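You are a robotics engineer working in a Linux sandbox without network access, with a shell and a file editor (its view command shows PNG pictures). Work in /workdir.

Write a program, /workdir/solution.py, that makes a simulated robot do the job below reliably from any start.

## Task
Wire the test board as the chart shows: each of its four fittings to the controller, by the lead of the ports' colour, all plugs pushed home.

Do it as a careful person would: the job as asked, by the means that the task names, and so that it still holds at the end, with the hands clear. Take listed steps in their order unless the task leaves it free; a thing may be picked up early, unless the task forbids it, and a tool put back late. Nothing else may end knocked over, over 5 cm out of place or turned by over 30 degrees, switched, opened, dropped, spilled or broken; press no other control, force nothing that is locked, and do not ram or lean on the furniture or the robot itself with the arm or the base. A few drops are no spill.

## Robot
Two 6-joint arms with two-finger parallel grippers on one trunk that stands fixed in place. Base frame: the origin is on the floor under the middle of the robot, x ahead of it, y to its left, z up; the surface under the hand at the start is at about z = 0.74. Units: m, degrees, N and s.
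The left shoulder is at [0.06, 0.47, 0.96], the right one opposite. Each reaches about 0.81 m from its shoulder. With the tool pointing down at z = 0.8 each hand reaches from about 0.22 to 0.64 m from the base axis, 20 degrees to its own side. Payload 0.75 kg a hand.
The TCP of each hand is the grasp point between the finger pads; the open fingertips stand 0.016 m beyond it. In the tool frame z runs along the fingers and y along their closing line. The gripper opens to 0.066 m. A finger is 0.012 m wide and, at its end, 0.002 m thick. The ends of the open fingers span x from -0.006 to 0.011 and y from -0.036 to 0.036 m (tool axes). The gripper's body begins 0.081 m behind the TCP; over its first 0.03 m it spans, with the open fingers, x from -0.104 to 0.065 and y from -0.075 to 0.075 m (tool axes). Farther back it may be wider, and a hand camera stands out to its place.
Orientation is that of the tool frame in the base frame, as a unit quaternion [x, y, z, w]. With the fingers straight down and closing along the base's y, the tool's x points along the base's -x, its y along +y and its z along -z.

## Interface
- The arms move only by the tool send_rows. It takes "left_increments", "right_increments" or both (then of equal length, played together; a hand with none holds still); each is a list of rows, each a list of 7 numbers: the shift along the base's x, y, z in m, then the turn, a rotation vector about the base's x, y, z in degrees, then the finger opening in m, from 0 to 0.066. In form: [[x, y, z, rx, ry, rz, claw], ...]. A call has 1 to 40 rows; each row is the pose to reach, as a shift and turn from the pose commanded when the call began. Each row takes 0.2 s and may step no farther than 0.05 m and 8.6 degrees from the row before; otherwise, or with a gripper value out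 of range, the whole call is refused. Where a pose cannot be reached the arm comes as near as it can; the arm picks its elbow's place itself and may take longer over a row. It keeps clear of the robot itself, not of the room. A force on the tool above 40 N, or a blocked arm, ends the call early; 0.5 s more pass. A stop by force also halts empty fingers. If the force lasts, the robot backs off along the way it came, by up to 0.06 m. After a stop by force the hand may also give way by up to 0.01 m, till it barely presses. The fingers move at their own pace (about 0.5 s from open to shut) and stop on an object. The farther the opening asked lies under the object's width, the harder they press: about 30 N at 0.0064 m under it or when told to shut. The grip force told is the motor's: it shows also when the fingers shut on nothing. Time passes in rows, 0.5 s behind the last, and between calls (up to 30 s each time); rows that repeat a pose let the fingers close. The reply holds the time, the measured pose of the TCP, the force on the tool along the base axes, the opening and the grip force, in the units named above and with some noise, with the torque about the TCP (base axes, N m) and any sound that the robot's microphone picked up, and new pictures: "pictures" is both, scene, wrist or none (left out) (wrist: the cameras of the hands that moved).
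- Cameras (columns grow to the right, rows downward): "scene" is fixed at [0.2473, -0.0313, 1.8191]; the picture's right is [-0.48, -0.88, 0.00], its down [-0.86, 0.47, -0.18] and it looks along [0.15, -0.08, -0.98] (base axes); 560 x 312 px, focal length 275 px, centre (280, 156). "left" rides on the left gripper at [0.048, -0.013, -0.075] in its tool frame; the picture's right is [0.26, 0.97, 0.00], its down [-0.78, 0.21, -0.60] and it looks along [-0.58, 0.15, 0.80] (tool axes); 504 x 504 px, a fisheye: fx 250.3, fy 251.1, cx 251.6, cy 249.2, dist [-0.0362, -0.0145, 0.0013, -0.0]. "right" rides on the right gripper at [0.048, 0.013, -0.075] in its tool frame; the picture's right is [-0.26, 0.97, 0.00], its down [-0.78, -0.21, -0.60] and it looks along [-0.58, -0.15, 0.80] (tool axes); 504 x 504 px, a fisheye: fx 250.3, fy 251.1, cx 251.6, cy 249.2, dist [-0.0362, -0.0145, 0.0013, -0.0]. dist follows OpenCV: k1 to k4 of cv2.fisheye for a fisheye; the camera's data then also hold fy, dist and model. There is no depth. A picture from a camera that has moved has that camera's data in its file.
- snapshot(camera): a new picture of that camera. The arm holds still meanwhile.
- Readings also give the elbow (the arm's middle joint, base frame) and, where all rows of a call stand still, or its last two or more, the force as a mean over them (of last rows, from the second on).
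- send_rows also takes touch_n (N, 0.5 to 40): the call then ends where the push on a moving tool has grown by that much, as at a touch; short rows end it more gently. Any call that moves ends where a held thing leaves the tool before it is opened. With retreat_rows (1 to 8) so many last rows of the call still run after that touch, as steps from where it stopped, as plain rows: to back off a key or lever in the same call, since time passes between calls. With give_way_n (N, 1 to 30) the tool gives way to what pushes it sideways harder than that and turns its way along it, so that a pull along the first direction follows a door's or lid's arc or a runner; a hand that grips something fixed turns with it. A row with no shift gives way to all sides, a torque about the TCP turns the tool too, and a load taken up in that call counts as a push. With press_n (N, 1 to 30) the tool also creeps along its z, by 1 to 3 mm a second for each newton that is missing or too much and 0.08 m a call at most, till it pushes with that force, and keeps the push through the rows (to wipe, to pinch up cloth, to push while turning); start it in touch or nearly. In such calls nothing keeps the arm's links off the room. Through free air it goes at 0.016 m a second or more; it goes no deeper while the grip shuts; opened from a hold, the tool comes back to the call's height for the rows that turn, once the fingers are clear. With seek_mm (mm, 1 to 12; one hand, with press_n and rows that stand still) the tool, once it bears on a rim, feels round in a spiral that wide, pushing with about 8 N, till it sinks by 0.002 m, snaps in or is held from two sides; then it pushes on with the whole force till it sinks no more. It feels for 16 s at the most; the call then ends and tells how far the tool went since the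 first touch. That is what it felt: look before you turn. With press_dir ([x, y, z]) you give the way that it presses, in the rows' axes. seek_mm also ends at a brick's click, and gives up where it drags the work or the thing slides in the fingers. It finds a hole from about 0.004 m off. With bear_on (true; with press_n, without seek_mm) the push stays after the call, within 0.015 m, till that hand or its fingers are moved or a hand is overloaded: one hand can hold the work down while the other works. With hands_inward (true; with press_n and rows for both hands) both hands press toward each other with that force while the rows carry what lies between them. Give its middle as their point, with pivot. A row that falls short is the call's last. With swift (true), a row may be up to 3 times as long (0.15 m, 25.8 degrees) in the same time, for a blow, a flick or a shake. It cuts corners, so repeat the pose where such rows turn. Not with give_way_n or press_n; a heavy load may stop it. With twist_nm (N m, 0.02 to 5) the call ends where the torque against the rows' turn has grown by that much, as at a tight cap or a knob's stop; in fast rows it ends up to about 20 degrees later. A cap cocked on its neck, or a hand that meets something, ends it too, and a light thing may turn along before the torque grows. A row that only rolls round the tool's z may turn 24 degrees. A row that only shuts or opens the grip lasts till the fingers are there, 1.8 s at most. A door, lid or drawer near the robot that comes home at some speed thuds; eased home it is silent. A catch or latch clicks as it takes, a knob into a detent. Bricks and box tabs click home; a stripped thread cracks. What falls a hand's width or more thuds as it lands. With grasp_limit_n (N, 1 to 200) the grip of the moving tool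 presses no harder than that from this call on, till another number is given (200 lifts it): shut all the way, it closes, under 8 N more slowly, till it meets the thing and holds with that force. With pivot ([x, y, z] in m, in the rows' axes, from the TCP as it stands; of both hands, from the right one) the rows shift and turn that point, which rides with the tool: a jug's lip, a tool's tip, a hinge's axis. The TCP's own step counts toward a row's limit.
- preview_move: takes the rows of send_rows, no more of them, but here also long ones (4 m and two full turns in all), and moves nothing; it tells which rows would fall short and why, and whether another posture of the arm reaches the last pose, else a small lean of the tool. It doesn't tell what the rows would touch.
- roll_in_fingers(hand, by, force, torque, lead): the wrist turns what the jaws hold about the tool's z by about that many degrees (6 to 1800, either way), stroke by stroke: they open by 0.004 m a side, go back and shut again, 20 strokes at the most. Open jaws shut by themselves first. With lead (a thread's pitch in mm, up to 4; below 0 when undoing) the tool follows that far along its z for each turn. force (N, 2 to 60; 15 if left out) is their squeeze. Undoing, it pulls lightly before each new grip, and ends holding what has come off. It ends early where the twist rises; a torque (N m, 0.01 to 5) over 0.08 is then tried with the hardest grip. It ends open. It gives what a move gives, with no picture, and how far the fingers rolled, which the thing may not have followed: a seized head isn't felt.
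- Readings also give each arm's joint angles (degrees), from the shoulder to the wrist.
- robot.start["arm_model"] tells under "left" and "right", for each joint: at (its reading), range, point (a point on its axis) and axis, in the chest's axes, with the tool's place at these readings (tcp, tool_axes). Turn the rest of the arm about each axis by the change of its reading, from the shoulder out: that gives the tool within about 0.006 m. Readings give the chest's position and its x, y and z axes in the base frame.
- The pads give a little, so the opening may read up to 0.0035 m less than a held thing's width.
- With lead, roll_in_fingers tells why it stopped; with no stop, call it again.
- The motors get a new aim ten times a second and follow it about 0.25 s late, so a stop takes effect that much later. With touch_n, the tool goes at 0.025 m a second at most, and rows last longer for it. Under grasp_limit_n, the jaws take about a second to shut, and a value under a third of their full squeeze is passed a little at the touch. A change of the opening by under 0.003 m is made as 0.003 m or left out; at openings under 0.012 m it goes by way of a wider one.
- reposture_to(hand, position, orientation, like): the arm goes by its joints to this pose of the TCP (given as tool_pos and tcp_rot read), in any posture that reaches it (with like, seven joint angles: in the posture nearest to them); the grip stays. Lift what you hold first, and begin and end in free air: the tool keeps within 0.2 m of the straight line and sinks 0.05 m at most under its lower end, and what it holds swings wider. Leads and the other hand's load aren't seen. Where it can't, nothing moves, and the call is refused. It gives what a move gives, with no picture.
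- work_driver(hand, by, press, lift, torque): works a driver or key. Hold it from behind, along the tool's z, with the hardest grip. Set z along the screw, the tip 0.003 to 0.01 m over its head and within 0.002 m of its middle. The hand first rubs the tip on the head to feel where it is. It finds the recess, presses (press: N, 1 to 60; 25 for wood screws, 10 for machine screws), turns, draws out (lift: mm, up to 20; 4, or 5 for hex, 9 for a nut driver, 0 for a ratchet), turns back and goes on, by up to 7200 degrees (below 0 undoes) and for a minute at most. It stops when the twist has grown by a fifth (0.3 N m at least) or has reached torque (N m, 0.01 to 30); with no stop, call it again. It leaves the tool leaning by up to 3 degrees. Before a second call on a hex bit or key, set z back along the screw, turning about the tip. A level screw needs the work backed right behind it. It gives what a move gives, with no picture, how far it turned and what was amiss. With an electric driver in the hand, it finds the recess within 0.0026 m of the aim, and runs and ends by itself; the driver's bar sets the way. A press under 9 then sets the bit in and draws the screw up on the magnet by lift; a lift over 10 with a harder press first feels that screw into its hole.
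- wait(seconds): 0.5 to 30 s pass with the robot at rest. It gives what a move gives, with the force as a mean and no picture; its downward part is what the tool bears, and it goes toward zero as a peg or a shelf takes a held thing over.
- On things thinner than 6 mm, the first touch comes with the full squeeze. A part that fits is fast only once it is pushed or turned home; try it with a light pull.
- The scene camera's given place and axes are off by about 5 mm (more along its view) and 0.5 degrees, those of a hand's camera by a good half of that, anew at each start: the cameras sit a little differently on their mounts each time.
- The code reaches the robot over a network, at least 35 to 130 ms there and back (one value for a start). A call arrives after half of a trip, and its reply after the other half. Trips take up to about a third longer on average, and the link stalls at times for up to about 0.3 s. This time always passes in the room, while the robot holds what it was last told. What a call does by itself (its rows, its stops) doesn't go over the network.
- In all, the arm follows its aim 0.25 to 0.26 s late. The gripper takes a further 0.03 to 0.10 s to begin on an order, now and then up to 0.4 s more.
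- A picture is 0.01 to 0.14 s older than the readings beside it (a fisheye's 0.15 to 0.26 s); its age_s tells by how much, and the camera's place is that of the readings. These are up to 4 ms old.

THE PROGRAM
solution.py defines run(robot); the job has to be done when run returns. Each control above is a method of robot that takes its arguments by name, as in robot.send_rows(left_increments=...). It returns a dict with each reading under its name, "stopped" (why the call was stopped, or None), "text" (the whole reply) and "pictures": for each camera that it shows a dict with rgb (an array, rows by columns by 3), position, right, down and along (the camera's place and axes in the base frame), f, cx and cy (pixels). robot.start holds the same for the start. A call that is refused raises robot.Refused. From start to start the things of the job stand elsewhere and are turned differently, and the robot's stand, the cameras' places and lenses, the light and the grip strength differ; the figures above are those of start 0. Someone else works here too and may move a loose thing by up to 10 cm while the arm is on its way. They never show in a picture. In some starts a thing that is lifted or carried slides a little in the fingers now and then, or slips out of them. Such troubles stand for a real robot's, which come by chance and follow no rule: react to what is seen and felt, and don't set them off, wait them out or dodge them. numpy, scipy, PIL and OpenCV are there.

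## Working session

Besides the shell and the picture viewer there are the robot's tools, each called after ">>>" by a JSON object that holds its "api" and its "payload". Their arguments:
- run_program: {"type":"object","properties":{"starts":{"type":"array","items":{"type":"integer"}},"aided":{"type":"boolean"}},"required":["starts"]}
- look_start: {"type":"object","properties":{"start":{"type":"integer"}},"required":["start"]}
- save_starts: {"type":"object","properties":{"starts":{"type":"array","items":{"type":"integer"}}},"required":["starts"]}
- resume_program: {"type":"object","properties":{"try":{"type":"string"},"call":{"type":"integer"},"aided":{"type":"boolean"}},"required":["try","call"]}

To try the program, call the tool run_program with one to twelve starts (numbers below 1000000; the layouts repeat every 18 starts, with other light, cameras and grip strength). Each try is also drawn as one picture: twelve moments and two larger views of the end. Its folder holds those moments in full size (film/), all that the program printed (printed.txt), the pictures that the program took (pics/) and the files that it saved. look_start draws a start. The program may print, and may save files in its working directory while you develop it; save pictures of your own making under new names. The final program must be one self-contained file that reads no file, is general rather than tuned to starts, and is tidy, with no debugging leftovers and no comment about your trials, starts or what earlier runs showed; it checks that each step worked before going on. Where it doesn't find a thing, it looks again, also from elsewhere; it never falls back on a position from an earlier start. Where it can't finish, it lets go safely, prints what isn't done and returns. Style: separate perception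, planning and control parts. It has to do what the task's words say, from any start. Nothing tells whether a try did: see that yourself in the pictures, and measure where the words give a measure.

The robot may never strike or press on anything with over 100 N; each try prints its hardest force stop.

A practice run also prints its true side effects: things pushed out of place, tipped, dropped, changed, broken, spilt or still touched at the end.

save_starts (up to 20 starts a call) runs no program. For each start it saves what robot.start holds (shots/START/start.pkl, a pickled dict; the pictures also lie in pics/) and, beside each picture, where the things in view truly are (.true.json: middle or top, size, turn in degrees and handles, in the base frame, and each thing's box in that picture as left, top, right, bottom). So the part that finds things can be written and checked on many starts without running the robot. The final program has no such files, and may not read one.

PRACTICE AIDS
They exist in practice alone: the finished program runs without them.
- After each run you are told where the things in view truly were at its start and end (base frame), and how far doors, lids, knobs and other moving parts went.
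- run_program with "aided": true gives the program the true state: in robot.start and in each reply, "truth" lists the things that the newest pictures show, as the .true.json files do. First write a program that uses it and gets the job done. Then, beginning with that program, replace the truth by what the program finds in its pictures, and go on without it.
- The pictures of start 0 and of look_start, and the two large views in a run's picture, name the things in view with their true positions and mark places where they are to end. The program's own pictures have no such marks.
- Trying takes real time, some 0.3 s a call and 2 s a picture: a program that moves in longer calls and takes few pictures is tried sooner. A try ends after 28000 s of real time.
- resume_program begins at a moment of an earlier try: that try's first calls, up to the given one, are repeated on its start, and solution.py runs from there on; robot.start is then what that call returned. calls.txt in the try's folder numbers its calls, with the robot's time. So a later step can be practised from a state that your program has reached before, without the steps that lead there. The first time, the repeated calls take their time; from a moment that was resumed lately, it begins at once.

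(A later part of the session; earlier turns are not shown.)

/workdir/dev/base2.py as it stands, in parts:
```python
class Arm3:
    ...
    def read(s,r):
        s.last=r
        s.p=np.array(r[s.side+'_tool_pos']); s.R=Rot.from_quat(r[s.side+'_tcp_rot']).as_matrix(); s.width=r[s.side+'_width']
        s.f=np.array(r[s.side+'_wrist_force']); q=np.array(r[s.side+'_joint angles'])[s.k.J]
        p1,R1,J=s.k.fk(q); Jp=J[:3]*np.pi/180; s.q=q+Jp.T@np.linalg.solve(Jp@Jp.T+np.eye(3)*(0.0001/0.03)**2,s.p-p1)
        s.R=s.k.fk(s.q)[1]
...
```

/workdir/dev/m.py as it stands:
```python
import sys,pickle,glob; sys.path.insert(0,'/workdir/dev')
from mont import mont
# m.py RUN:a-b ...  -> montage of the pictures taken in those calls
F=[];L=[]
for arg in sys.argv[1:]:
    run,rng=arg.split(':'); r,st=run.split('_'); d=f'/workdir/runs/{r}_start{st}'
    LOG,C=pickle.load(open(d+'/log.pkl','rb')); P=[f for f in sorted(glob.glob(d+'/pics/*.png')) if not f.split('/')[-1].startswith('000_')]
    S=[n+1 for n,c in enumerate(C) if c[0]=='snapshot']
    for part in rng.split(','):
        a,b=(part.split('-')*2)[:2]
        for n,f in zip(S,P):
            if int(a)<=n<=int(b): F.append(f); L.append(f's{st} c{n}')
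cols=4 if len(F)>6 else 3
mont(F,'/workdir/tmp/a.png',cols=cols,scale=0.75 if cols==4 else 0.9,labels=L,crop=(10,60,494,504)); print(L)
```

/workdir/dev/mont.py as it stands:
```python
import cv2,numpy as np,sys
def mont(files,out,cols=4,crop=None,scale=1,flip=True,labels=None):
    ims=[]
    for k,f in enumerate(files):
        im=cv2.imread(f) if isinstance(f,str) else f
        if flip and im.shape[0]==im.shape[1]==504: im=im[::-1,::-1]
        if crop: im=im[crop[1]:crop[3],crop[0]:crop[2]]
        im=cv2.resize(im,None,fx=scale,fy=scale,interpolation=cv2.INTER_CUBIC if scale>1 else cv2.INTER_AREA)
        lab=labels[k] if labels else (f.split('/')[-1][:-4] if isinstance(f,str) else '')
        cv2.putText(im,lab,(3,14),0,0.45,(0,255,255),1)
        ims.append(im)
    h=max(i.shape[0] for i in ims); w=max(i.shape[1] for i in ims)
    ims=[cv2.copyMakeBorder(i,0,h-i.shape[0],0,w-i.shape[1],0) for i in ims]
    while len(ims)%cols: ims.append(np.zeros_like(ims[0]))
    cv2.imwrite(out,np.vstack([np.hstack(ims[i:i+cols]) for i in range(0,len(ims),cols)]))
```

>>> {"api": "run_program", "payload": {"starts": [1,3,5,6,8,9,10], "aided": true}}

```text
start 1: the program ran to its end; ended at 511 s after 352 calls; force stops 0; side effects: none; picture: runs/018_start1/film.png
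truly, at the start (base frame, m): red lead middle [0.36, 0.094, 0.743]; red plug middle [0.472, 0.132, 0.747], turned -86.0 degrees; red plug middle [0.476, 0.072, 0.747], turned -86.0 degrees; yellow lead middle [0.352, 0.202, 0.743]; yellow plug middle [0.442, 0.279, 0.747], turned -64.0 degrees; yellow plug middle [0.468, 0.225, 0.747], turned -64.0 degrees; blue lead middle [0.387, -0.114, 0.743]; blue plug middle [0.496, -0.16, 0.747], turned -98.0 degrees; blue plug middle [0.505, -0.101, 0.747], turned -98.0 degrees; green lead middle [0.297, -0.018, 0.743]; green plug middle [0.416, -0.019, 0.747], turned -76.0 degrees; green plug middle [0.402, 0.039, 0.747], turned -76.0 degrees; wiring chart middle [0.766, -0.047, 0.873], turned -88.0 degrees
truly, at the end (base frame, m): red lead middle [0.441, 0.223, 0.763]; red plug middle [0.529, 0.36, 0.778], turned -90.0 degrees; red plug middle [0.529, 0.085, 0.778], turned -91.0 degrees; yellow lead middle [0.418, 0.194, 0.758]; yellow plug middle [0.529, 0.25, 0.778], turned -90.0 degrees; yellow plug middle [0.529, 0.135, 0.778], turned -91.0 degrees; blue lead middle [0.418, -0.071, 0.759]; blue plug middle [0.529, -0.13, 0.779], turned -90.0 degrees; blue plug middle [0.529, -0.015, 0.779], turned -90.0 degrees; green lead middle [0.442, -0.101, 0.766]; green plug middle [0.529, -0.24, 0.779], turned -90.0 degrees; green plug middle [0.529, 0.035, 0.779], turned -90.0 degrees; brown box lid flap middle [0.425, 0.633, 0.741], turned to 0.0 degrees (shut 90.0, open 0.0); brown box lid middle [0.425, 0.734, 0.741], turned to 0.0 degrees (shut 90.0, open 0.0)
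truly, parts that move: brown box lid flap turns from 90 (shut) to 0 (open) degrees: 0 at the start, 0 to 0 on the way, 0 at the end; brown box right lid wing turns from 90 (shut) to 0 (open) degrees: 0 at the start, 0 to 0 on the way, 0 at the end; brown box lid turns from 90 (shut) to 0 (open) degrees: 0 at the start, 0 to 0 on the way, 0 at the end; brown box left lid wing turns from 90 (shut) to 0 (open) degrees: 0 at the start, 0 to 0 on the way, 0 at the end

start 3: the program ran to its end; ended at 538 s after 389 calls; force stops 0; side effects: none; picture: runs/018_start3/film.png
truly, at the start (base frame, m): red lead middle [0.324, 0.167, 0.743]; red plug middle [0.442, 0.167, 0.747], turned -105.0 degrees; red plug middle [0.427, 0.109, 0.747], turned -105.0 degrees; yellow lead middle [0.323, 0.35, 0.743]; yellow plug middle [0.442, 0.358, 0.747], turned -101.0 degrees; yellow plug middle [0.43, 0.299, 0.747], turned -101.0 degrees; blue lead middle [0.302, -0.155, 0.743]; blue plug middle [0.41, -0.205, 0.747], turned -100.0 degrees; blue plug middle [0.421, -0.146, 0.747], turned -100.0 degrees; green lead middle [0.34, -0.064, 0.743]; green plug middle [0.457, -0.048, 0.747], turned -68.0 degrees; green plug middle [0.434, 0.007, 0.747], turned -68.0 degrees; wiring chart middle [0.769, 0.168, 0.873], turned -98.0 degrees
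truly, at the end (base frame, m): red lead middle [0.391, 0.274, 0.763]; red plug middle [0.479, 0.41, 0.778], turned -90.0 degrees; red plug middle [0.479, 0.135, 0.778], turned -91.0 degrees; yellow lead middle [0.369, 0.246, 0.756]; yellow plug middle [0.479, 0.3, 0.779], turned -90.0 degrees; yellow plug middle [0.479, 0.185, 0.778], turned -90.0 degrees; blue lead middle [0.368, -0.023, 0.759]; blue plug middle [0.479, -0.08, 0.779], turned -90.0 degrees; blue plug middle [0.479, 0.035, 0.779], turned -90.0 degrees; green lead middle [0.392, -0.051, 0.765]; green plug middle [0.479, -0.19, 0.779], turned -90.0 degrees; green plug middle [0.479, 0.085, 0.779], turned -90.0 degrees; brown box lid flap middle [0.375, 0.683, 0.741], turned to 0.0 degrees (shut 90.0, open 0.0); brown box lid middle [0.375, 0.784, 0.741], turned to 0.0 degrees (shut 90.0, open 0.0)
truly, parts that move: brown box lid flap turns from 90 (shut) to 0 (open) degrees: 0 at the start, 0 to 0 on the way, 0 at the end; brown box right lid wing turns from 90 (shut) to 0 (open) degrees: 0 at the start, 0 to 0 on the way, 0 at the end; brown box lid turns from 90 (shut) to 0 (open) degrees: 0 at the start, 0 to 0 on the way, 0 at the end; brown box left lid wing turns from 90 (shut) to 0 (open) degrees: 0 at the start, 0 to 0 on the way, 0 at the end

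start 5: the program ran to its end; ended at 482 s after 336 calls; force stops 0; side effects: none; picture: runs/018_start5/film.png
truly, at the start (base frame, m): red lead middle [0.321, -0.08, 0.743]; red plug middle [0.433, -0.04, 0.747], turned -85.0 degrees; red plug middle [0.438, -0.1, 0.747], turned -85.0 degrees; yellow lead middle [0.337, 0.141, 0.743]; yellow plug middle [0.452, 0.111, 0.747], turned -119.0 degrees; yellow plug middle [0.423, 0.059, 0.747], turned -119.0 degrees; blue lead middle [0.331, -0.313, 0.743]; blue plug middle [0.439, -0.364, 0.747], turned -101.0 degrees; blue plug middle [0.45, -0.305, 0.747], turned -101.0 degrees; green lead middle [0.322, -0.229, 0.743]; green plug middle [0.44, -0.237, 0.747], turned -79.0 degrees; green plug middle [0.429, -0.178, 0.747], turned -79.0 degrees; wiring chart middle [0.729, -0.142, 0.873], turned -92.0 degrees
truly, at the end (base frame, m): red lead middle [0.39, 0.073, 0.764]; red plug middle [0.478, 0.21, 0.778], turned -90.0 degrees; red plug middle [0.479, -0.065, 0.779], turned -90.0 degrees; yellow lead middle [0.368, 0.043, 0.757]; yellow plug middle [0.479, 0.1, 0.778], turned -91.0 degrees; yellow plug middle [0.479, -0.015, 0.779], turned -90.0 degrees; blue lead middle [0.368, -0.223, 0.76]; blue plug middle [0.479, -0.28, 0.78], turned -90.0 degrees; blue plug middle [0.479, -0.165, 0.779], turned -90.0 degrees; green lead middle [0.392, -0.251, 0.766]; green plug middle [0.479, -0.39, 0.779], turned -90.0 degrees; green plug middle [0.479, -0.115, 0.779], turned -90.0 degrees; brown box lid flap middle [0.375, 0.483, 0.741], turned to 0.0 degrees (shut 90.0, open 0.0); brown box right lid wing middle [0.264, 0.581, 0.741], turned to 0.0 degrees (shut 90.0, open 0.0); brown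 box lid middle [0.375, 0.584, 0.741], turned to 0.0 degrees (shut 90.0, open 0.0); brown box left lid wing middle [0.486, 0.581, 0.741], turned to 0.0 degrees (shut 90.0, open 0.0)
truly, parts that move: brown box lid flap turns from 90 (shut) to 0 (open) degrees: 0 at the start, 0 to 0 on the way, 0 at the end; brown box lid turns from 90 (shut) to 0 (open) degrees: 0 at the start, 0 to 0 on the way, 0 at the end; brown box right lid wing turns from 90 (shut) to 0 (open) degrees: 0 at the start, 0 to 0 on the way, 0 at the end; brown box left lid wing turns from 90 (shut) to 0 (open) degrees: 0 at the start, 0 to 0 on the way, 0 at the end

start 6: the program ran to its end; ended at 539 s after 384 calls; force stops 0; side effects: none; picture: runs/018_start6/film.png
truly, at the start (base frame, m): red lead middle [0.351, -0.05, 0.743]; red plug middle [0.45, 0.015, 0.747], turned -72.0 degrees; red plug middle [0.469, -0.042, 0.747], turned -72.0 degrees; yellow lead middle [0.32, 0.228, 0.743]; yellow plug middle [0.434, 0.261, 0.747], turned -89.0 degrees; yellow plug middle [0.436, 0.201, 0.747], turned -89.0 degrees; blue lead middle [0.273, -0.25, 0.743]; blue plug middle [0.391, -0.267, 0.747], turned -84.0 degrees; blue plug middle [0.385, -0.208, 0.747], turned -84.0 degrees; green lead middle [0.288, -0.103, 0.744]; green plug middle [0.406, -0.101, 0.747], turned -74.0 degrees; green plug middle [0.39, -0.043, 0.747], turned -75.0 degrees
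truly, at the end (base frame, m): red lead middle [0.441, 0.122, 0.763]; red plug middle [0.529, 0.26, 0.779], turned -90.0 degrees; red plug middle [0.529, -0.015, 0.778], turned -90.0 degrees; yellow lead middle [0.418, 0.094, 0.759]; yellow plug middle [0.529, 0.15, 0.779], turned -90.0 degrees; yellow plug middle [0.529, 0.035, 0.778], turned -90.0 degrees; blue lead middle [0.418, -0.172, 0.76]; blue plug middle [0.529, -0.23, 0.779], turned -91.0 degrees; blue plug middle [0.529, -0.115, 0.779], turned -90.0 degrees; green lead middle [0.442, -0.202, 0.764]; green plug middle [0.529, -0.34, 0.778], turned -90.0 degrees; green plug middle [0.529, -0.065, 0.779], turned -90.0 degrees; brown box lid flap middle [0.425, 0.533, 0.741], turned to 0.0 degrees (shut 90.0, open 0.0); brown box lid middle [0.425, 0.635, 0.741], turned to 0.0 degrees (shut 90.0, open 0.0); brown box left lid wing middle [0.536, 0.631, 0.741], turned to 0.0 degrees (shut 90.0, open 0.0)
truly, parts that move: brown box lid flap turns from 90 (shut) to 0 (open) degrees: 0 at the start, 0 to 0 on the way, 0 at the end; brown box right lid wing turns from 90 (shut) to 0 (open) degrees: 0 at the start, 0 to 0 on the way, 0 at the end; brown box lid turns from 90 (shut) to 0 (open) degrees: 0 at the start, 0 to 0 on the way, 0 at the end; brown box left lid wing turns from 90 (shut) to 0 (open) degrees: 0 at the start, 0 to 0 on the way, 0 at the end; brown box back wall turns from 90 (shut) to 0 (open) degrees: -0 at the start, -0 to -0 on the way, -0 at the end

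start 8: the program ran to its end; ended at 540 s after 385 calls; force stops 0; side effects: none; picture: runs/018_start8/film.png
truly, at the start (base frame, m): red lead middle [0.292, -0.03, 0.744]; red plug middle [0.366, 0.063, 0.747], turned -55.0 degrees; red plug middle [0.402, 0.014, 0.747], turned -54.0 degrees; yellow lead middle [0.342, 0.233, 0.743]; yellow plug middle [0.413, 0.329, 0.747], turned -51.0 degrees; yellow plug middle [0.45, 0.282, 0.747], turned -51.0 degrees; blue lead middle [0.296, -0.182, 0.743]; blue plug middle [0.412, -0.208, 0.747], turned -88.0 degrees; blue plug middle [0.41, -0.148, 0.747], turned -88.0 degrees; green lead middle [0.275, -0.058, 0.746]; green plug middle [0.381, -0.105, 0.747], turned -98.0 degrees; green plug middle [0.395, -0.049, 0.747], turned -95.0 degrees
truly, at the end (base frame, m): red lead middle [0.417, 0.141, 0.775]; red plug middle [0.479, 0.309, 0.779], turned -87.0 degrees; red plug middle [0.479, 0.035, 0.778], turned -89.0 degrees; yellow lead middle [0.378, 0.158, 0.764]; yellow plug middle [0.479, 0.2, 0.779], turned -90.0 degrees; yellow plug middle [0.478, 0.086, 0.78], turned -93.0 degrees; blue lead middle [0.368, -0.124, 0.758]; blue plug middle [0.479, -0.18, 0.778], turned -90.0 degrees; blue plug middle [0.479, -0.065, 0.779], turned -90.0 degrees; green lead middle [0.412, -0.128, 0.771]; green plug middle [0.479, -0.289, 0.779], turned -92.0 degrees; green plug middle [0.479, -0.013, 0.779], turned -96.0 degrees; brown box lid flap middle [0.375, 0.583, 0.741], turned to 0.0 degrees (shut 90.0, open 0.0); brown box lid middle [0.375, 0.684, 0.741], turned to 0.0 degrees (shut 90.0, open 0.0); brown box left lid wing middle [0.486, 0.681, 0.741], turned to 0.0 degrees (shut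 90.0, open 0.0)
truly, parts that move: brown box lid flap turns from 90 (shut) to 0 (open) degrees: 0 at the start, 0 to 0 on the way, 0 at the end; brown box lid turns from 90 (shut) to 0 (open) degrees: 0 at the start, 0 to 0 on the way, 0 at the end; brown box right lid wing turns from 90 (shut) to 0 (open) degrees: 0 at the start, 0 to 0 on the way, 0 at the end; brown box left lid wing turns from 90 (shut) to 0 (open) degrees: 0 at the start, 0 to 0 on the way, 0 at the end

start 9: the program ran to its end; ended at 482 s after 355 calls; force stops 0; side effects: none; picture: runs/018_start9/film.png
truly, at the start (base frame, m): red lead middle [0.311, 0.018, 0.743]; red plug middle [0.42, 0.065, 0.747], turned -81.0 degrees; red plug middle [0.43, 0.006, 0.747], turned -81.0 degrees; yellow lead middle [0.349, 0.213, 0.743]; yellow plug middle [0.466, 0.236, 0.747], turned -93.0 degrees; yellow plug middle [0.462, 0.176, 0.747], turned -93.0 degrees; blue lead middle [0.326, -0.279, 0.743]; blue plug middle [0.425, -0.344, 0.747], turned -109.0 degrees; blue plug middle [0.445, -0.287, 0.747], turned -109.0 degrees; green lead middle [0.338, -0.097, 0.743]; green plug middle [0.447, -0.143, 0.747], turned -98.0 degrees; green plug middle [0.455, -0.084, 0.747], turned -98.0 degrees
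truly, at the end (base frame, m): red lead middle [0.391, 0.122, 0.763]; red plug middle [0.479, 0.26, 0.778], turned -90.0 degrees; red plug middle [0.479, -0.015, 0.779], turned -90.0 degrees; yellow lead middle [0.368, 0.094, 0.758]; yellow plug middle [0.479, 0.15, 0.779], turned -90.0 degrees; yellow plug middle [0.479, 0.035, 0.778], turned -90.0 degrees; blue lead middle [0.368, -0.172, 0.761]; blue plug middle [0.479, -0.23, 0.78], turned -91.0 degrees; blue plug middle [0.479, -0.115, 0.779], turned -90.0 degrees; green lead middle [0.392, -0.201, 0.766]; green plug middle [0.479, -0.34, 0.779], turned -90.0 degrees; green plug middle [0.479, -0.065, 0.779], turned -90.0 degrees; brown box lid flap middle [0.375, 0.533, 0.741], turned to 0.0 degrees (shut 90.0, open 0.0); brown box right lid wing middle [0.264, 0.631, 0.741], turned to 0.0 degrees (shut 90.0, open 0.0); brown box lid middle [0.375, 0.634, 0.741], turned to 0.0 degrees (shut 90.0, open 0.0); brown box left lid wing middle [0.486, 0.631, 0.741], turned to 0.0 degrees (shut 90.0, open 0.0)
truly, parts that move: brown box lid flap turns from 90 (shut) to 0 (open) degrees: 0 at the start, 0 to 0 on the way, 0 at the end; brown box lid turns from 90 (shut) to 0 (open) degrees: 0 at the start, 0 to 0 on the way, 0 at the end; brown box right lid wing turns from 90 (shut) to 0 (open) degrees: 0 at the start, 0 to 0 on the way, 0 at the end; brown box left lid wing turns from 90 (shut) to 0 (open) degrees: 0 at the start, 0 to 0 on the way, 0 at the end; brown box right back ear turns from 90 (shut) to 0 (open) degrees: 0 at the start, 0 to 0 on the way, 0 at the end

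start 10: the program ran to its end; ended at 3658 s after 1901 calls; force stops 0; side effects: none; picture: runs/018_start10/film.png
truly, at the start (base frame, m): red lead middle [0.342, -0.026, 0.745]; red plug middle [0.42, 0.069, 0.747], turned -53.0 degrees; red plug middle [0.449, 0.016, 0.747], turned -52.0 degrees; yellow lead middle [0.283, 0.259, 0.743]; yellow plug middle [0.399, 0.284, 0.747], turned -93.0 degrees; yellow plug middle [0.397, 0.224, 0.747], turned -93.0 degrees; blue lead middle [0.325, -0.139, 0.743]; blue plug middle [0.414, -0.217, 0.747], turned -118.0 degrees; blue plug middle [0.442, -0.164, 0.747], turned -118.0 degrees; green lead middle [0.311, -0.049, 0.744]; green plug middle [0.424, -0.086, 0.747], turned -96.0 degrees; green plug middle [0.427, -0.028, 0.747], turned -92.0 degrees; wiring chart middle [0.755, 0.072, 0.873], turned -92.0 degrees
truly, at the end (base frame, m): red lead middle [0.3, 0.058, 0.745]; red plug middle [0.399, 0.139, 0.747], turned -66.0 degrees; red plug middle [0.418, 0.046, 0.747], turned -84.0 degrees; yellow lead middle [0.283, 0.259, 0.743]; yellow plug middle [0.399, 0.284, 0.747], turned -93.0 degrees; yellow plug middle [0.397, 0.224, 0.747], turned -93.0 degrees; blue lead middle [0.325, -0.139, 0.743]; blue plug middle [0.414, -0.217, 0.747], turned -118.0 degrees; blue plug middle [0.442, -0.164, 0.747], turned -118.0 degrees; green lead middle [0.286, 0.029, 0.745]; green plug middle [0.36, -0.05, 0.747], turned -124.0 degrees; green plug middle [0.38, -0.046, 0.747], turned -131.0 degrees; brown box lid flap middle [0.375, 0.583, 0.741], turned to 0.0 degrees (shut 90.0, open 0.0); brown box right lid wing middle [0.264, 0.681, 0.741], turned to 0.0 degrees (shut 90.0, open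 0.0); brown box lid middle [0.375, 0.684, 0.741], turned to 0.0 degrees (shut 90.0, open 0.0); brown box left lid wing middle [0.486, 0.681, 0.741], turned to 0.0 degrees (shut 90.0, open 0.0)
truly, parts that move: brown box lid flap turns from 90 (shut) to 0 (open) degrees: 0 at the start, 0 to 0 on the way, 0 at the end; brown box lid turns from 90 (shut) to 0 (open) degrees: 0 at the start, 0 to 0 on the way, 0 at the end; brown box right lid wing turns from 90 (shut) to 0 (open) degrees: 0 at the start, 0 to 0 on the way, 0 at the end; brown box left lid wing turns from 90 (shut) to 0 (open) degrees: 0 at the start, 0 to 0 on the way, 0 at the end; brown box back wall turns from 90 (shut) to 0 (open) degrees: -0 at the start, -0 to -0 on the way, -0 at the end; brown box right back ear turns from 90 (shut) to 0 (open) degrees: 0 at the start, 0 to 0 on the way, 0 at the end
not plugged: ['red', 'yellow', 'yellow', 'red', 'green', 'blue', 'blue', 'green']
```

```bash
cd /workdir; python3 dev/s.py 018
```

```text
018_start1 351 |r~ h? h |y +12 |y +12 |r +15 r:1.4 |g +12 h |g~ h |b +12 |b +12 |r +12 |g +15 END@351(8 ) ## 
018_start3 388 |r +15 h? h |r~ h |y +15 |y +15 |g +15 |b +15 |g~ h |b +15 |g +12 |r +15 y:2.4 AGAIN@353(yellow 0.002 21 ) END@388(8 ) ## 
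018_start5 335 |r +12 h |r~ h |y +15 |y +15 |g +12 |b +15 |b +12 |g +15 |r +15 END@335(8 r-1,-1) ## 
018_start6 383 |r~ h |y +15 |y +15 |g~ h? h |r +15 |g~ h |b +15 |b +12 |r +15 |g +12 |g +15 END@383(8 ) ## 
018_start8 384 |y +12 |y +12 |r +15 |g +12 |g~ h |b +15 |b +12 |r MOVED@247(red) h? SSS |g +15 |r CORD@302(red) h? h? SS |r SETBACK@323(the red plug is no longer where it was) h? SS |r +12 END@384(8 y-1,1) ## 
018_start9 354 |r +18 |r~ h |y +15 y:1.2 |y +15 |g +15 |g~ h |b +15 |b +12 |r +12 |g +12 END@354(8 ) ## 
018_start10 1900 |r~ h? h |r X[ 1.1 -0.6 -0. ]@93 12 X[ 0.8 -0.6 -0.9]@106 12 X[-3.3 -1.7 -1.2]@118 12 h |g~ MOVED@132(green) h |g MOVED@139(green) h? SSSSSSSSSSSSSSSSSS |g MOVED@182(green) h? SSSSSSSSSSSSSSSSSS |g MOVED@226(green) h? SSSSSSSSSSSSSSSSSS |g MOVED@270(green) h? SSSSSSSSSSSSSSSSSS |g MOVED@314(green) h? SSSSSSSSSSSSSSSSSS |g MOVED@358(green) h? SSSSSSSSSSSSSSSSSS |g MOVED@402(green) h? SSSSSSSSSSSSSSSSSS |g MOVED@446(green) h? SSSSSSSSSSSSSSSSSS |g MOVED@490(green) h? SSSSSSSSSSSSSSSSSS |g MOVED@534(green) h? SSSSSSSSSSSSSSSSSS |g MOVED@578(green) h? SSSSSSSSSSSSSSSSSS |g MOVED@622(green) h? SSSSSSSSSSSSSSSSSS |g MOVED@666(green) h? SSSSSSSSSSSSSSSSSS |g MOVED@710(green) h? SSSSSSSSSSSSSSSSSS |g MOVED@754(green) h? SSSSSSSSSSSSSSSSSS |g MOVED@798(green) h? SSSSSSSSSSSSSSSSSS |g MOVED@842(green) h? SSSSSSSSSSSSSSSSSS |g MOVED@886(green) h? SSSSSSSSSSSSSSSSSS |g MOVED@930(green) h? SSSSSSSSSS ## plugged: ['red', 'yellow', 'yellow', 'red', 'green', 'blue', 'blue', 'green'] / 
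```

```bash
cd /workdir; python3 dev/s.py 018 10 8 | cut -c1-260 | head -24; sed -n 1,200p runs/018_start10/notes.txt | grep -v -E "near|step" | head -40 | cut -c1-200; python3 dev/m.py 018_10:24-140
```

```text
018_start8 384 
  22 y449,288,40>90 l25 c0 +12 y:-1.6 
  56 y412,334,53>205 l25 c0 +12 y:-1.4 
  88 r402,20,37>40 l25 c2 +15 r:0.4 
  122 g423,-46,-45>-11 l30 c1 +12 g:0.3 
  155 g387,-99,-41>-285 r20 c4~ LAY@167([0.411, -0.261, 0.747] 0.389 3.311) h 
  175 b411,-142,3>-60 r25 c0 +15 b:-0.6 
  209 b416,-205,-9>-175 r25 c0 +12 b:-0.2 
  243 r398,121,25>315 l25 c1 MOVED@247(red) h? SSS 
  256 g436,-219,-34>-285 r25 c0 +15 g:-0.5 
  290 r358,102,63>315 l20 c0 CORD@302(red) LAY@302([0.408, 0.152, 0.747] 0.407 0.753) h? h? SS 
  316 r393,127,55>315 l25 c1 SETBACK@323(the red plug is no longer where it was) h? SS 
  331 r392,126,56>315 l25 c1 +12 r:-0.6 r:-0.5 y:-1.1 y:-0.7 r:0.0 g:0.1 b:-0.4 b:-0.2 g:-0.9 END@384(8 y-1,1) ## 
018_start10 1900 
  44 r425,64,36>306 l30 c5~ LAY@56([0.414, 0.143, 0.747] -0.255 4.721) h? h 
  66 r471,20,19>30 l30 c3 X[ 1.1 -0.6 -0. ]@93 12 X[ 0.8 -0.6 -0.9]@106 12 X[-3.3 -1.7 -1.2]@118 12 LAY@120([0.413, 0.043, 0.747] -0.24 0.929) h 
  128 g398,-68,-42>-295 r30 c4~ MOVED@132(green) h 
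  135 g434,-26,-37>-17 l30 c2 MOVED@139(green) h? SSSSSSSSSSSSSSSSSS 
  179 g367,-54,-35>-291 r25 c0 MOVED@182(green) h? SSSSSSSSSSSSSSSSSS 
  222 g366,-51,-35>-291 r25 c0 MOVED@226(green) h? SSSSSSSSSSSSSSSSSS 
  266 g365,-52,-34>-291 r25 c0 MOVED@270(green) h? SSSSSSSSSSSSSSSSSS 
  310 g366,-51,-35>-291 r25 c0 MOVED@314(green) h? SSSSSSSSSSSSSSSSSS 
  354 g366,-52,-34>-290 r25 c0 MOVED@358(green) h? SSSSSSSSSSSSSSSSSS 
  398 g363,-50,-35>-290 r25 c0 MOVED@402(green) h? SSSSSSSSSSSSSSSSSS 
44 PLAN red [0.425 0.064 0.747] 36 to [0.5   0.306 0.779] left 30 0 0 5.3 0.0 True 
51 pick 1.0 true [0.42, 0.069, 0.747] yaw 37.0 tilt 90 est-true [ 2.5 -5.   0.2]
53 pick 1.0 true [0.42, 0.069, 0.747] yaw 37.0 tilt 90 est-true [ 2.6 -4.6 -0.5]
54 held [-0.5  0.5 11.8] [ 0.9  0.8 -0.1] 0.013 
56 inhand 0.8788 [-0.8 -1.   1.2] [ 0.  -0.  -0.1] true [0.41, 0.068, 0.813] yaw 36.0 tilt 91 est-true [ 3.1 -4.7  0.8]
56 LAY [0.414 0.143 0.747] -0.255 4.7214 
64 HINT left red 1 
66 HINT left red 0 
66 PLAN red [0.471 0.02  0.747] 19 to [0.498 0.03  0.779] left 30 -7 0 2.6 0.0 False 
73 pick 1.0 true [0.467, 0.026, 0.747] yaw 20.0 tilt 90 est-true [ 0.7 -5.3  1.3]
75 pick 1.0 true [0.467, 0.026, 0.747] yaw 20.0 tilt 90 est-true [ 1.  -4.6  0.5]
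76 held [-0.8 -1.4 13.2] [ 8.   0.5 -0. ] 0.013 
78 inhand 0.8788 [-0.4 -0.4  2.9] [ 0. -0.  0.] true [0.425, 0.028, 0.812] yaw 20.0 tilt 90 est-true [ 0.3 -5.   1.3]
83 inhand 0.7576 [ 0.5  0.2 -0.3] [-0.  0.  0.] true [0.442, 0.034, 0.779] yaw 0.0 tilt 91 est-true [ 0.4 -3.6  0.3]
83 ring 0.5972 [ 0.3  0.7 -0.8] 
88 before [-3.2 -0.4  0. ] true [0.47, 0.035, 0.778] yaw 0.0 tilt 93 est-true [ 0.6 -4.3  0.1]
93 push [ 1.1 -0.6 -0. ]  12 None true [0.475, 0.035, 0.778] yaw 0.0 tilt 93 est-true [ 0.  -4.5  0.2]
96 inhand 0.8636 [-0.4 -0.1  0.8] [ 0.  -0.   0.1] true [0.441, 0.036, 0.775] yaw 0.0 tilt 93 est-true [-0.4 -4.6  1.4]
96 ring 0.75 [-0.3  0.5 -0.4] 
101 before [-2.5 -0.7  0. ] true [0.471, 0.035, 0.779] yaw 0.0 tilt 93 est-true [-0.2 -4.8  1.6]
106 push [ 0.8 -0.6 -0.9]  12 None true [0.474, 0.035, 0.778] yaw 0.0 tilt 92 est-true [ 0.2 -4.7  1.5]
109 inhand 0.8788 [ 0.1  0.  -0.3] [ 0.  -0.   0.1] true [0.442, 0.035, 0.775] yaw 0.0 tilt 92 est-true [-0.5 -4.3  0.9]
109 ring 0.7778 [-0.4  0.3 -0.4] 
114 before [-3.6 -0.4 -0.2] true [0.47, 0.035, 0.775] yaw 0.0 tilt 92 est-true [-0.4 -4.7  1.2]
118 push [-3.3 -1.7 -1.2]  12 None true [0.47, 0.034, 0.774] yaw 0.0 tilt 92 est-true [-0.  -4.9  1.4]
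120 LAY [0.413 0.043 0.747] -0.2396 0.9294 
128 HINT left red 0 
128 PLAN green [ 0.398 -0.068  0.747] -42 to [ 0.497 -0.295  0.779] right 30 0 0 3.7 0.0 True 
132 MOVED green 
135 HINT right green 0 
135 PLAN green [ 0.434 -0.026  0.747] -37 to [ 0.501 -0.017  0.778] left 30 0 0 1.5 0.0 False 
139 MOVED green 
142 HINT left green 1 
144 SEARCH left (0.38, 0.36, 0.87, 0, 15) [0, 0, 1, 0] 
146 SEARCH left (0.38, 0.2, 0.87, 0, 15) [0, 0, 1, 0] 
148 SEARCH left (0.38, 0.04, 0.87, 0, 15) [0, 0, 1, 0] 
150 SEARCH left (0.29, 0.04, 0.88, 0, 0) [0, 0, 1, 0] 
152 SEARCH left (0.29, 0.2, 0.88, 0, 0) [0, 0, 1, 0] 
154 SEARCH left (0.29, 0.36, 0.88, 0, 0) [0, 0, 1, 0] 
156 SEARCH left (0.33, 0.48, 0.9, 20, 10) [0, 0, 1, 0] 
['s10 c25', 's10 c27', 's10 c29', 's10 c31', 's10 c33', 's10 c36', 's10 c38', 's10 c40', 's10 c42', 's10 c44', 's10 c48', 's10 c51', 's10 c53', 's10 c56', 's10 c64', 's10 c66', 's10 c69', 's10 c73', 's10 c75', 's10 c78', 's10 c83', 's10 c96', 's10 c109', 's10 c128', 's10 c132', 's10 c135', 's10 c139']
```

View /workdir/tmp/a.png

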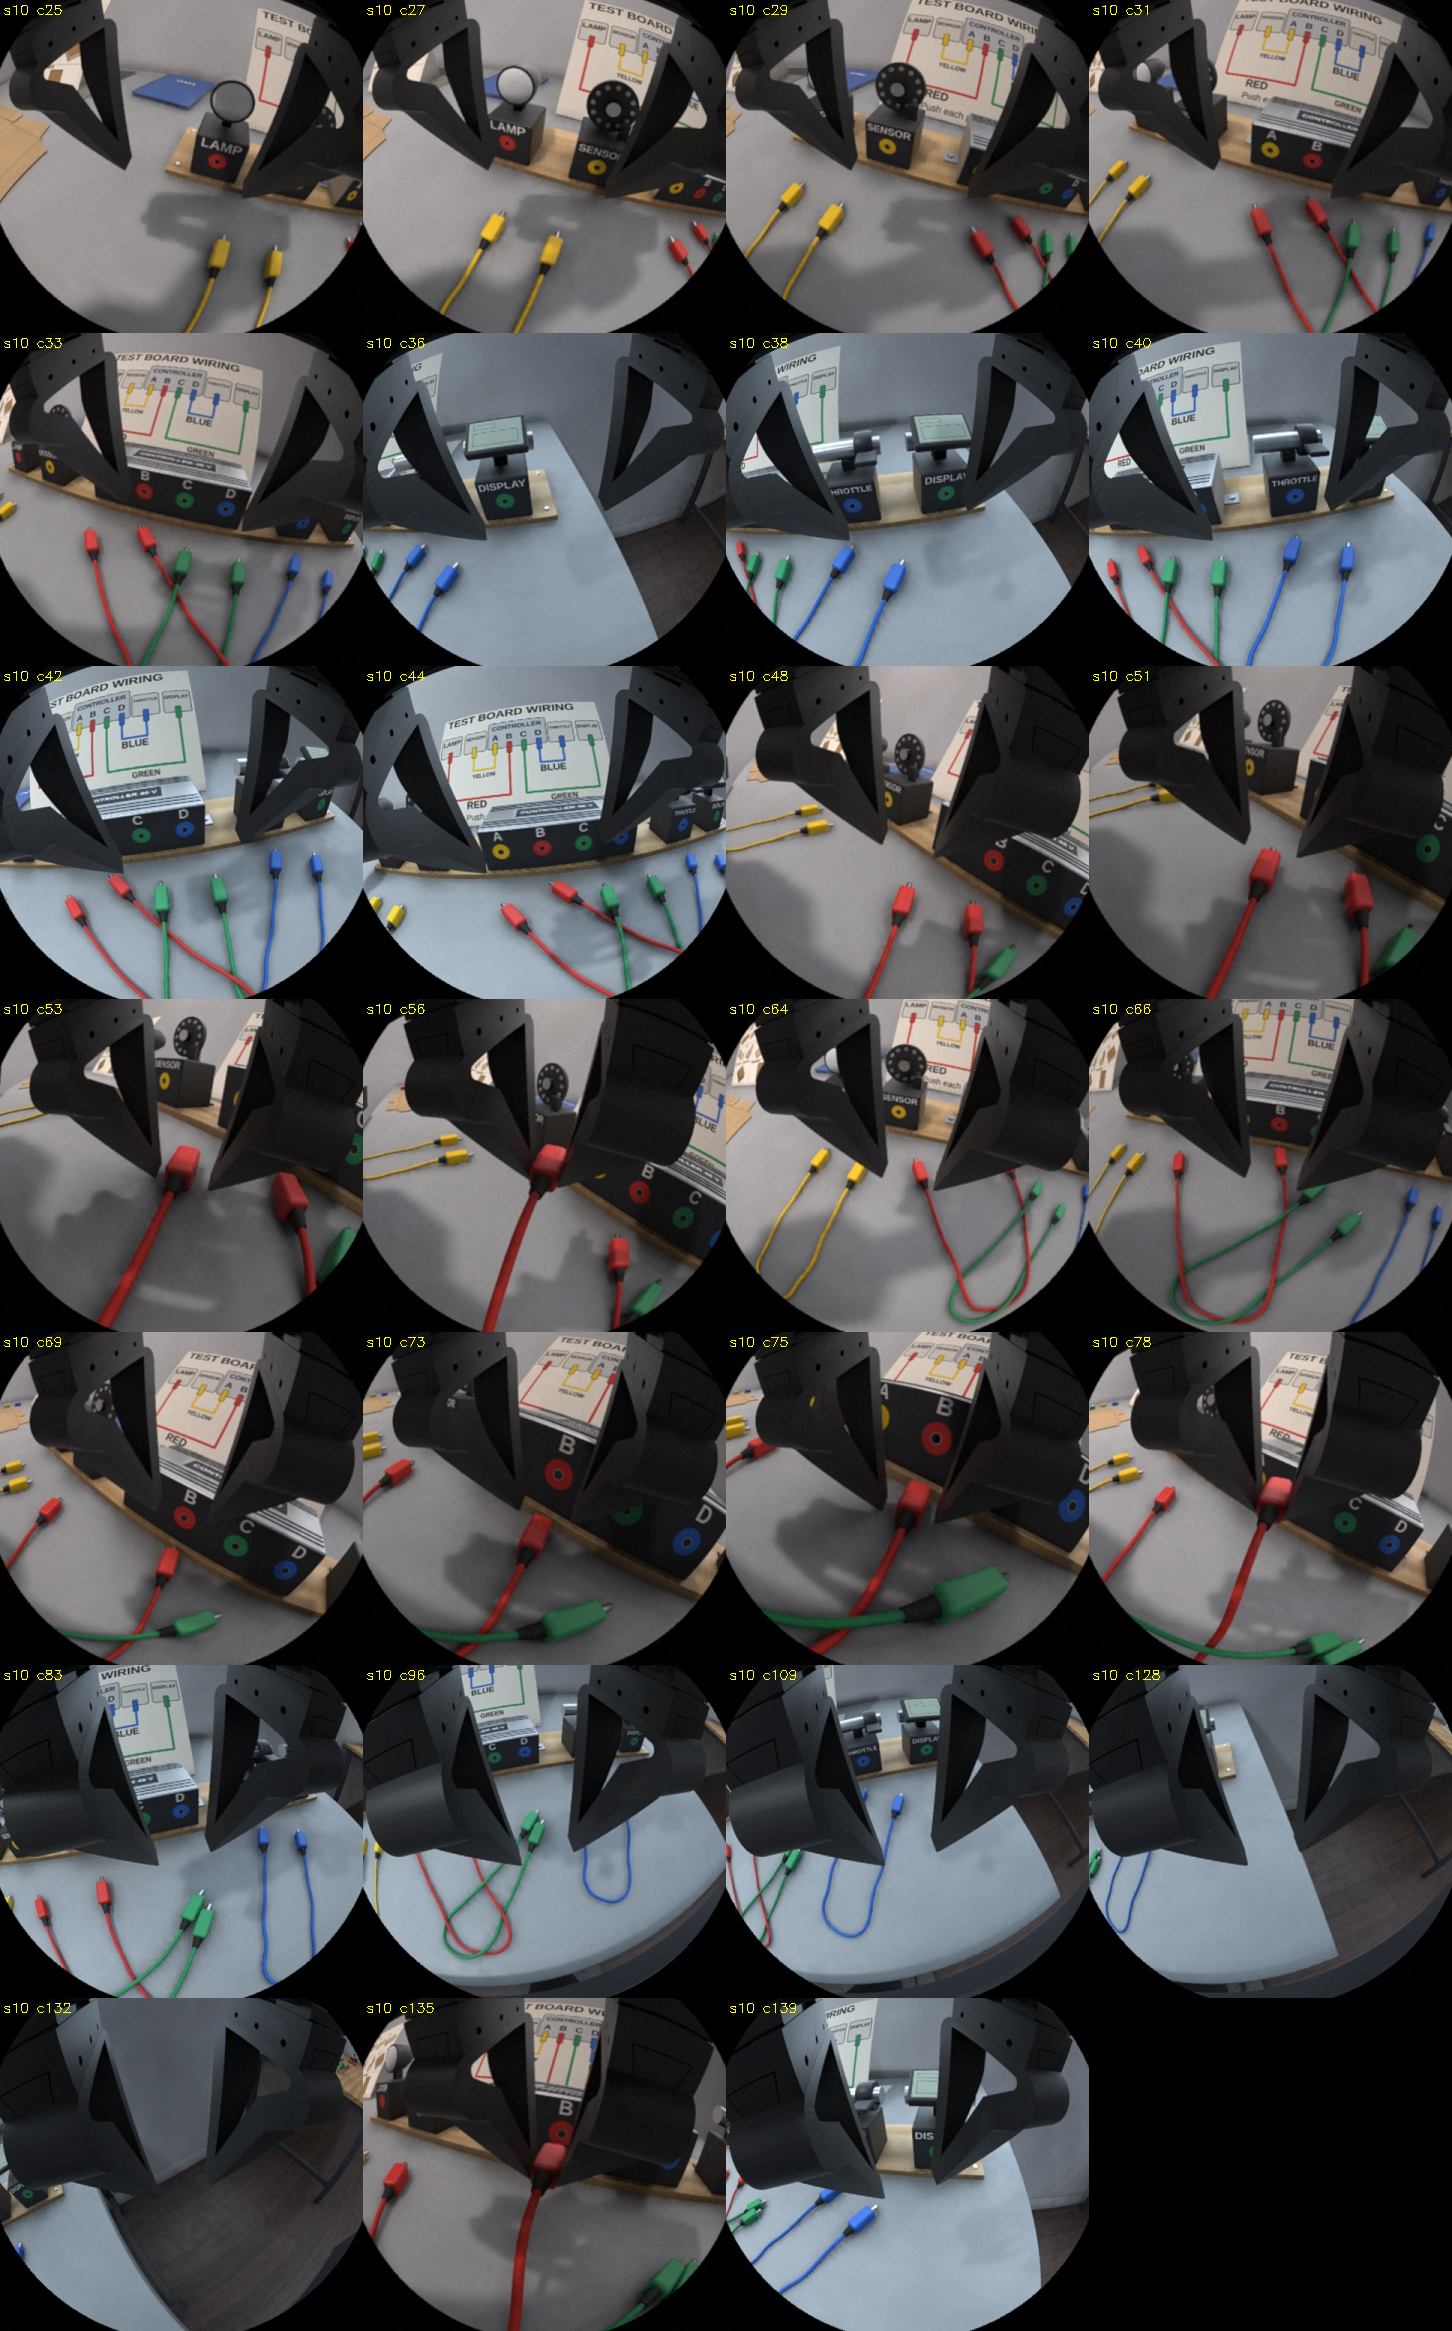

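```bash
cd /workdir; python3 - <<'EOF'
p='/workdir/dev/m.py'; s=open(p).read()
s=s.replace("sorted(glob.glob(d+'/pics/*.png'))","sorted(glob.glob(d+'/pics/*.png'),key=lambda f:int(f.split('/')[-1].split('_')[0]))")
open(p,'w').write(s)
EOF
python3 dev/m.py 018_8:122,247-340,368-384
```

```text
['s8 c122', 's8 c247', 's8 c250', 's8 c252', 's8 c254', 's8 c256', 's8 c260', 's8 c263', 's8 c265', 's8 c268', 's8 c271', 's8 c290', 's8 c294', 's8 c297', 's8 c299', 's8 c302', 's8 c310', 's8 c312', 's8 c314', 's8 c316', 's8 c319', 's8 c321', 's8 c323', 's8 c327', 's8 c329', 's8 c331', 's8 c334', 's8 c337', 's8 c339', 's8 c368', 's8 c370', 's8 c372', 's8 c374', 's8 c376', 's8 c379', 's8 c381', 's8 c383']
```

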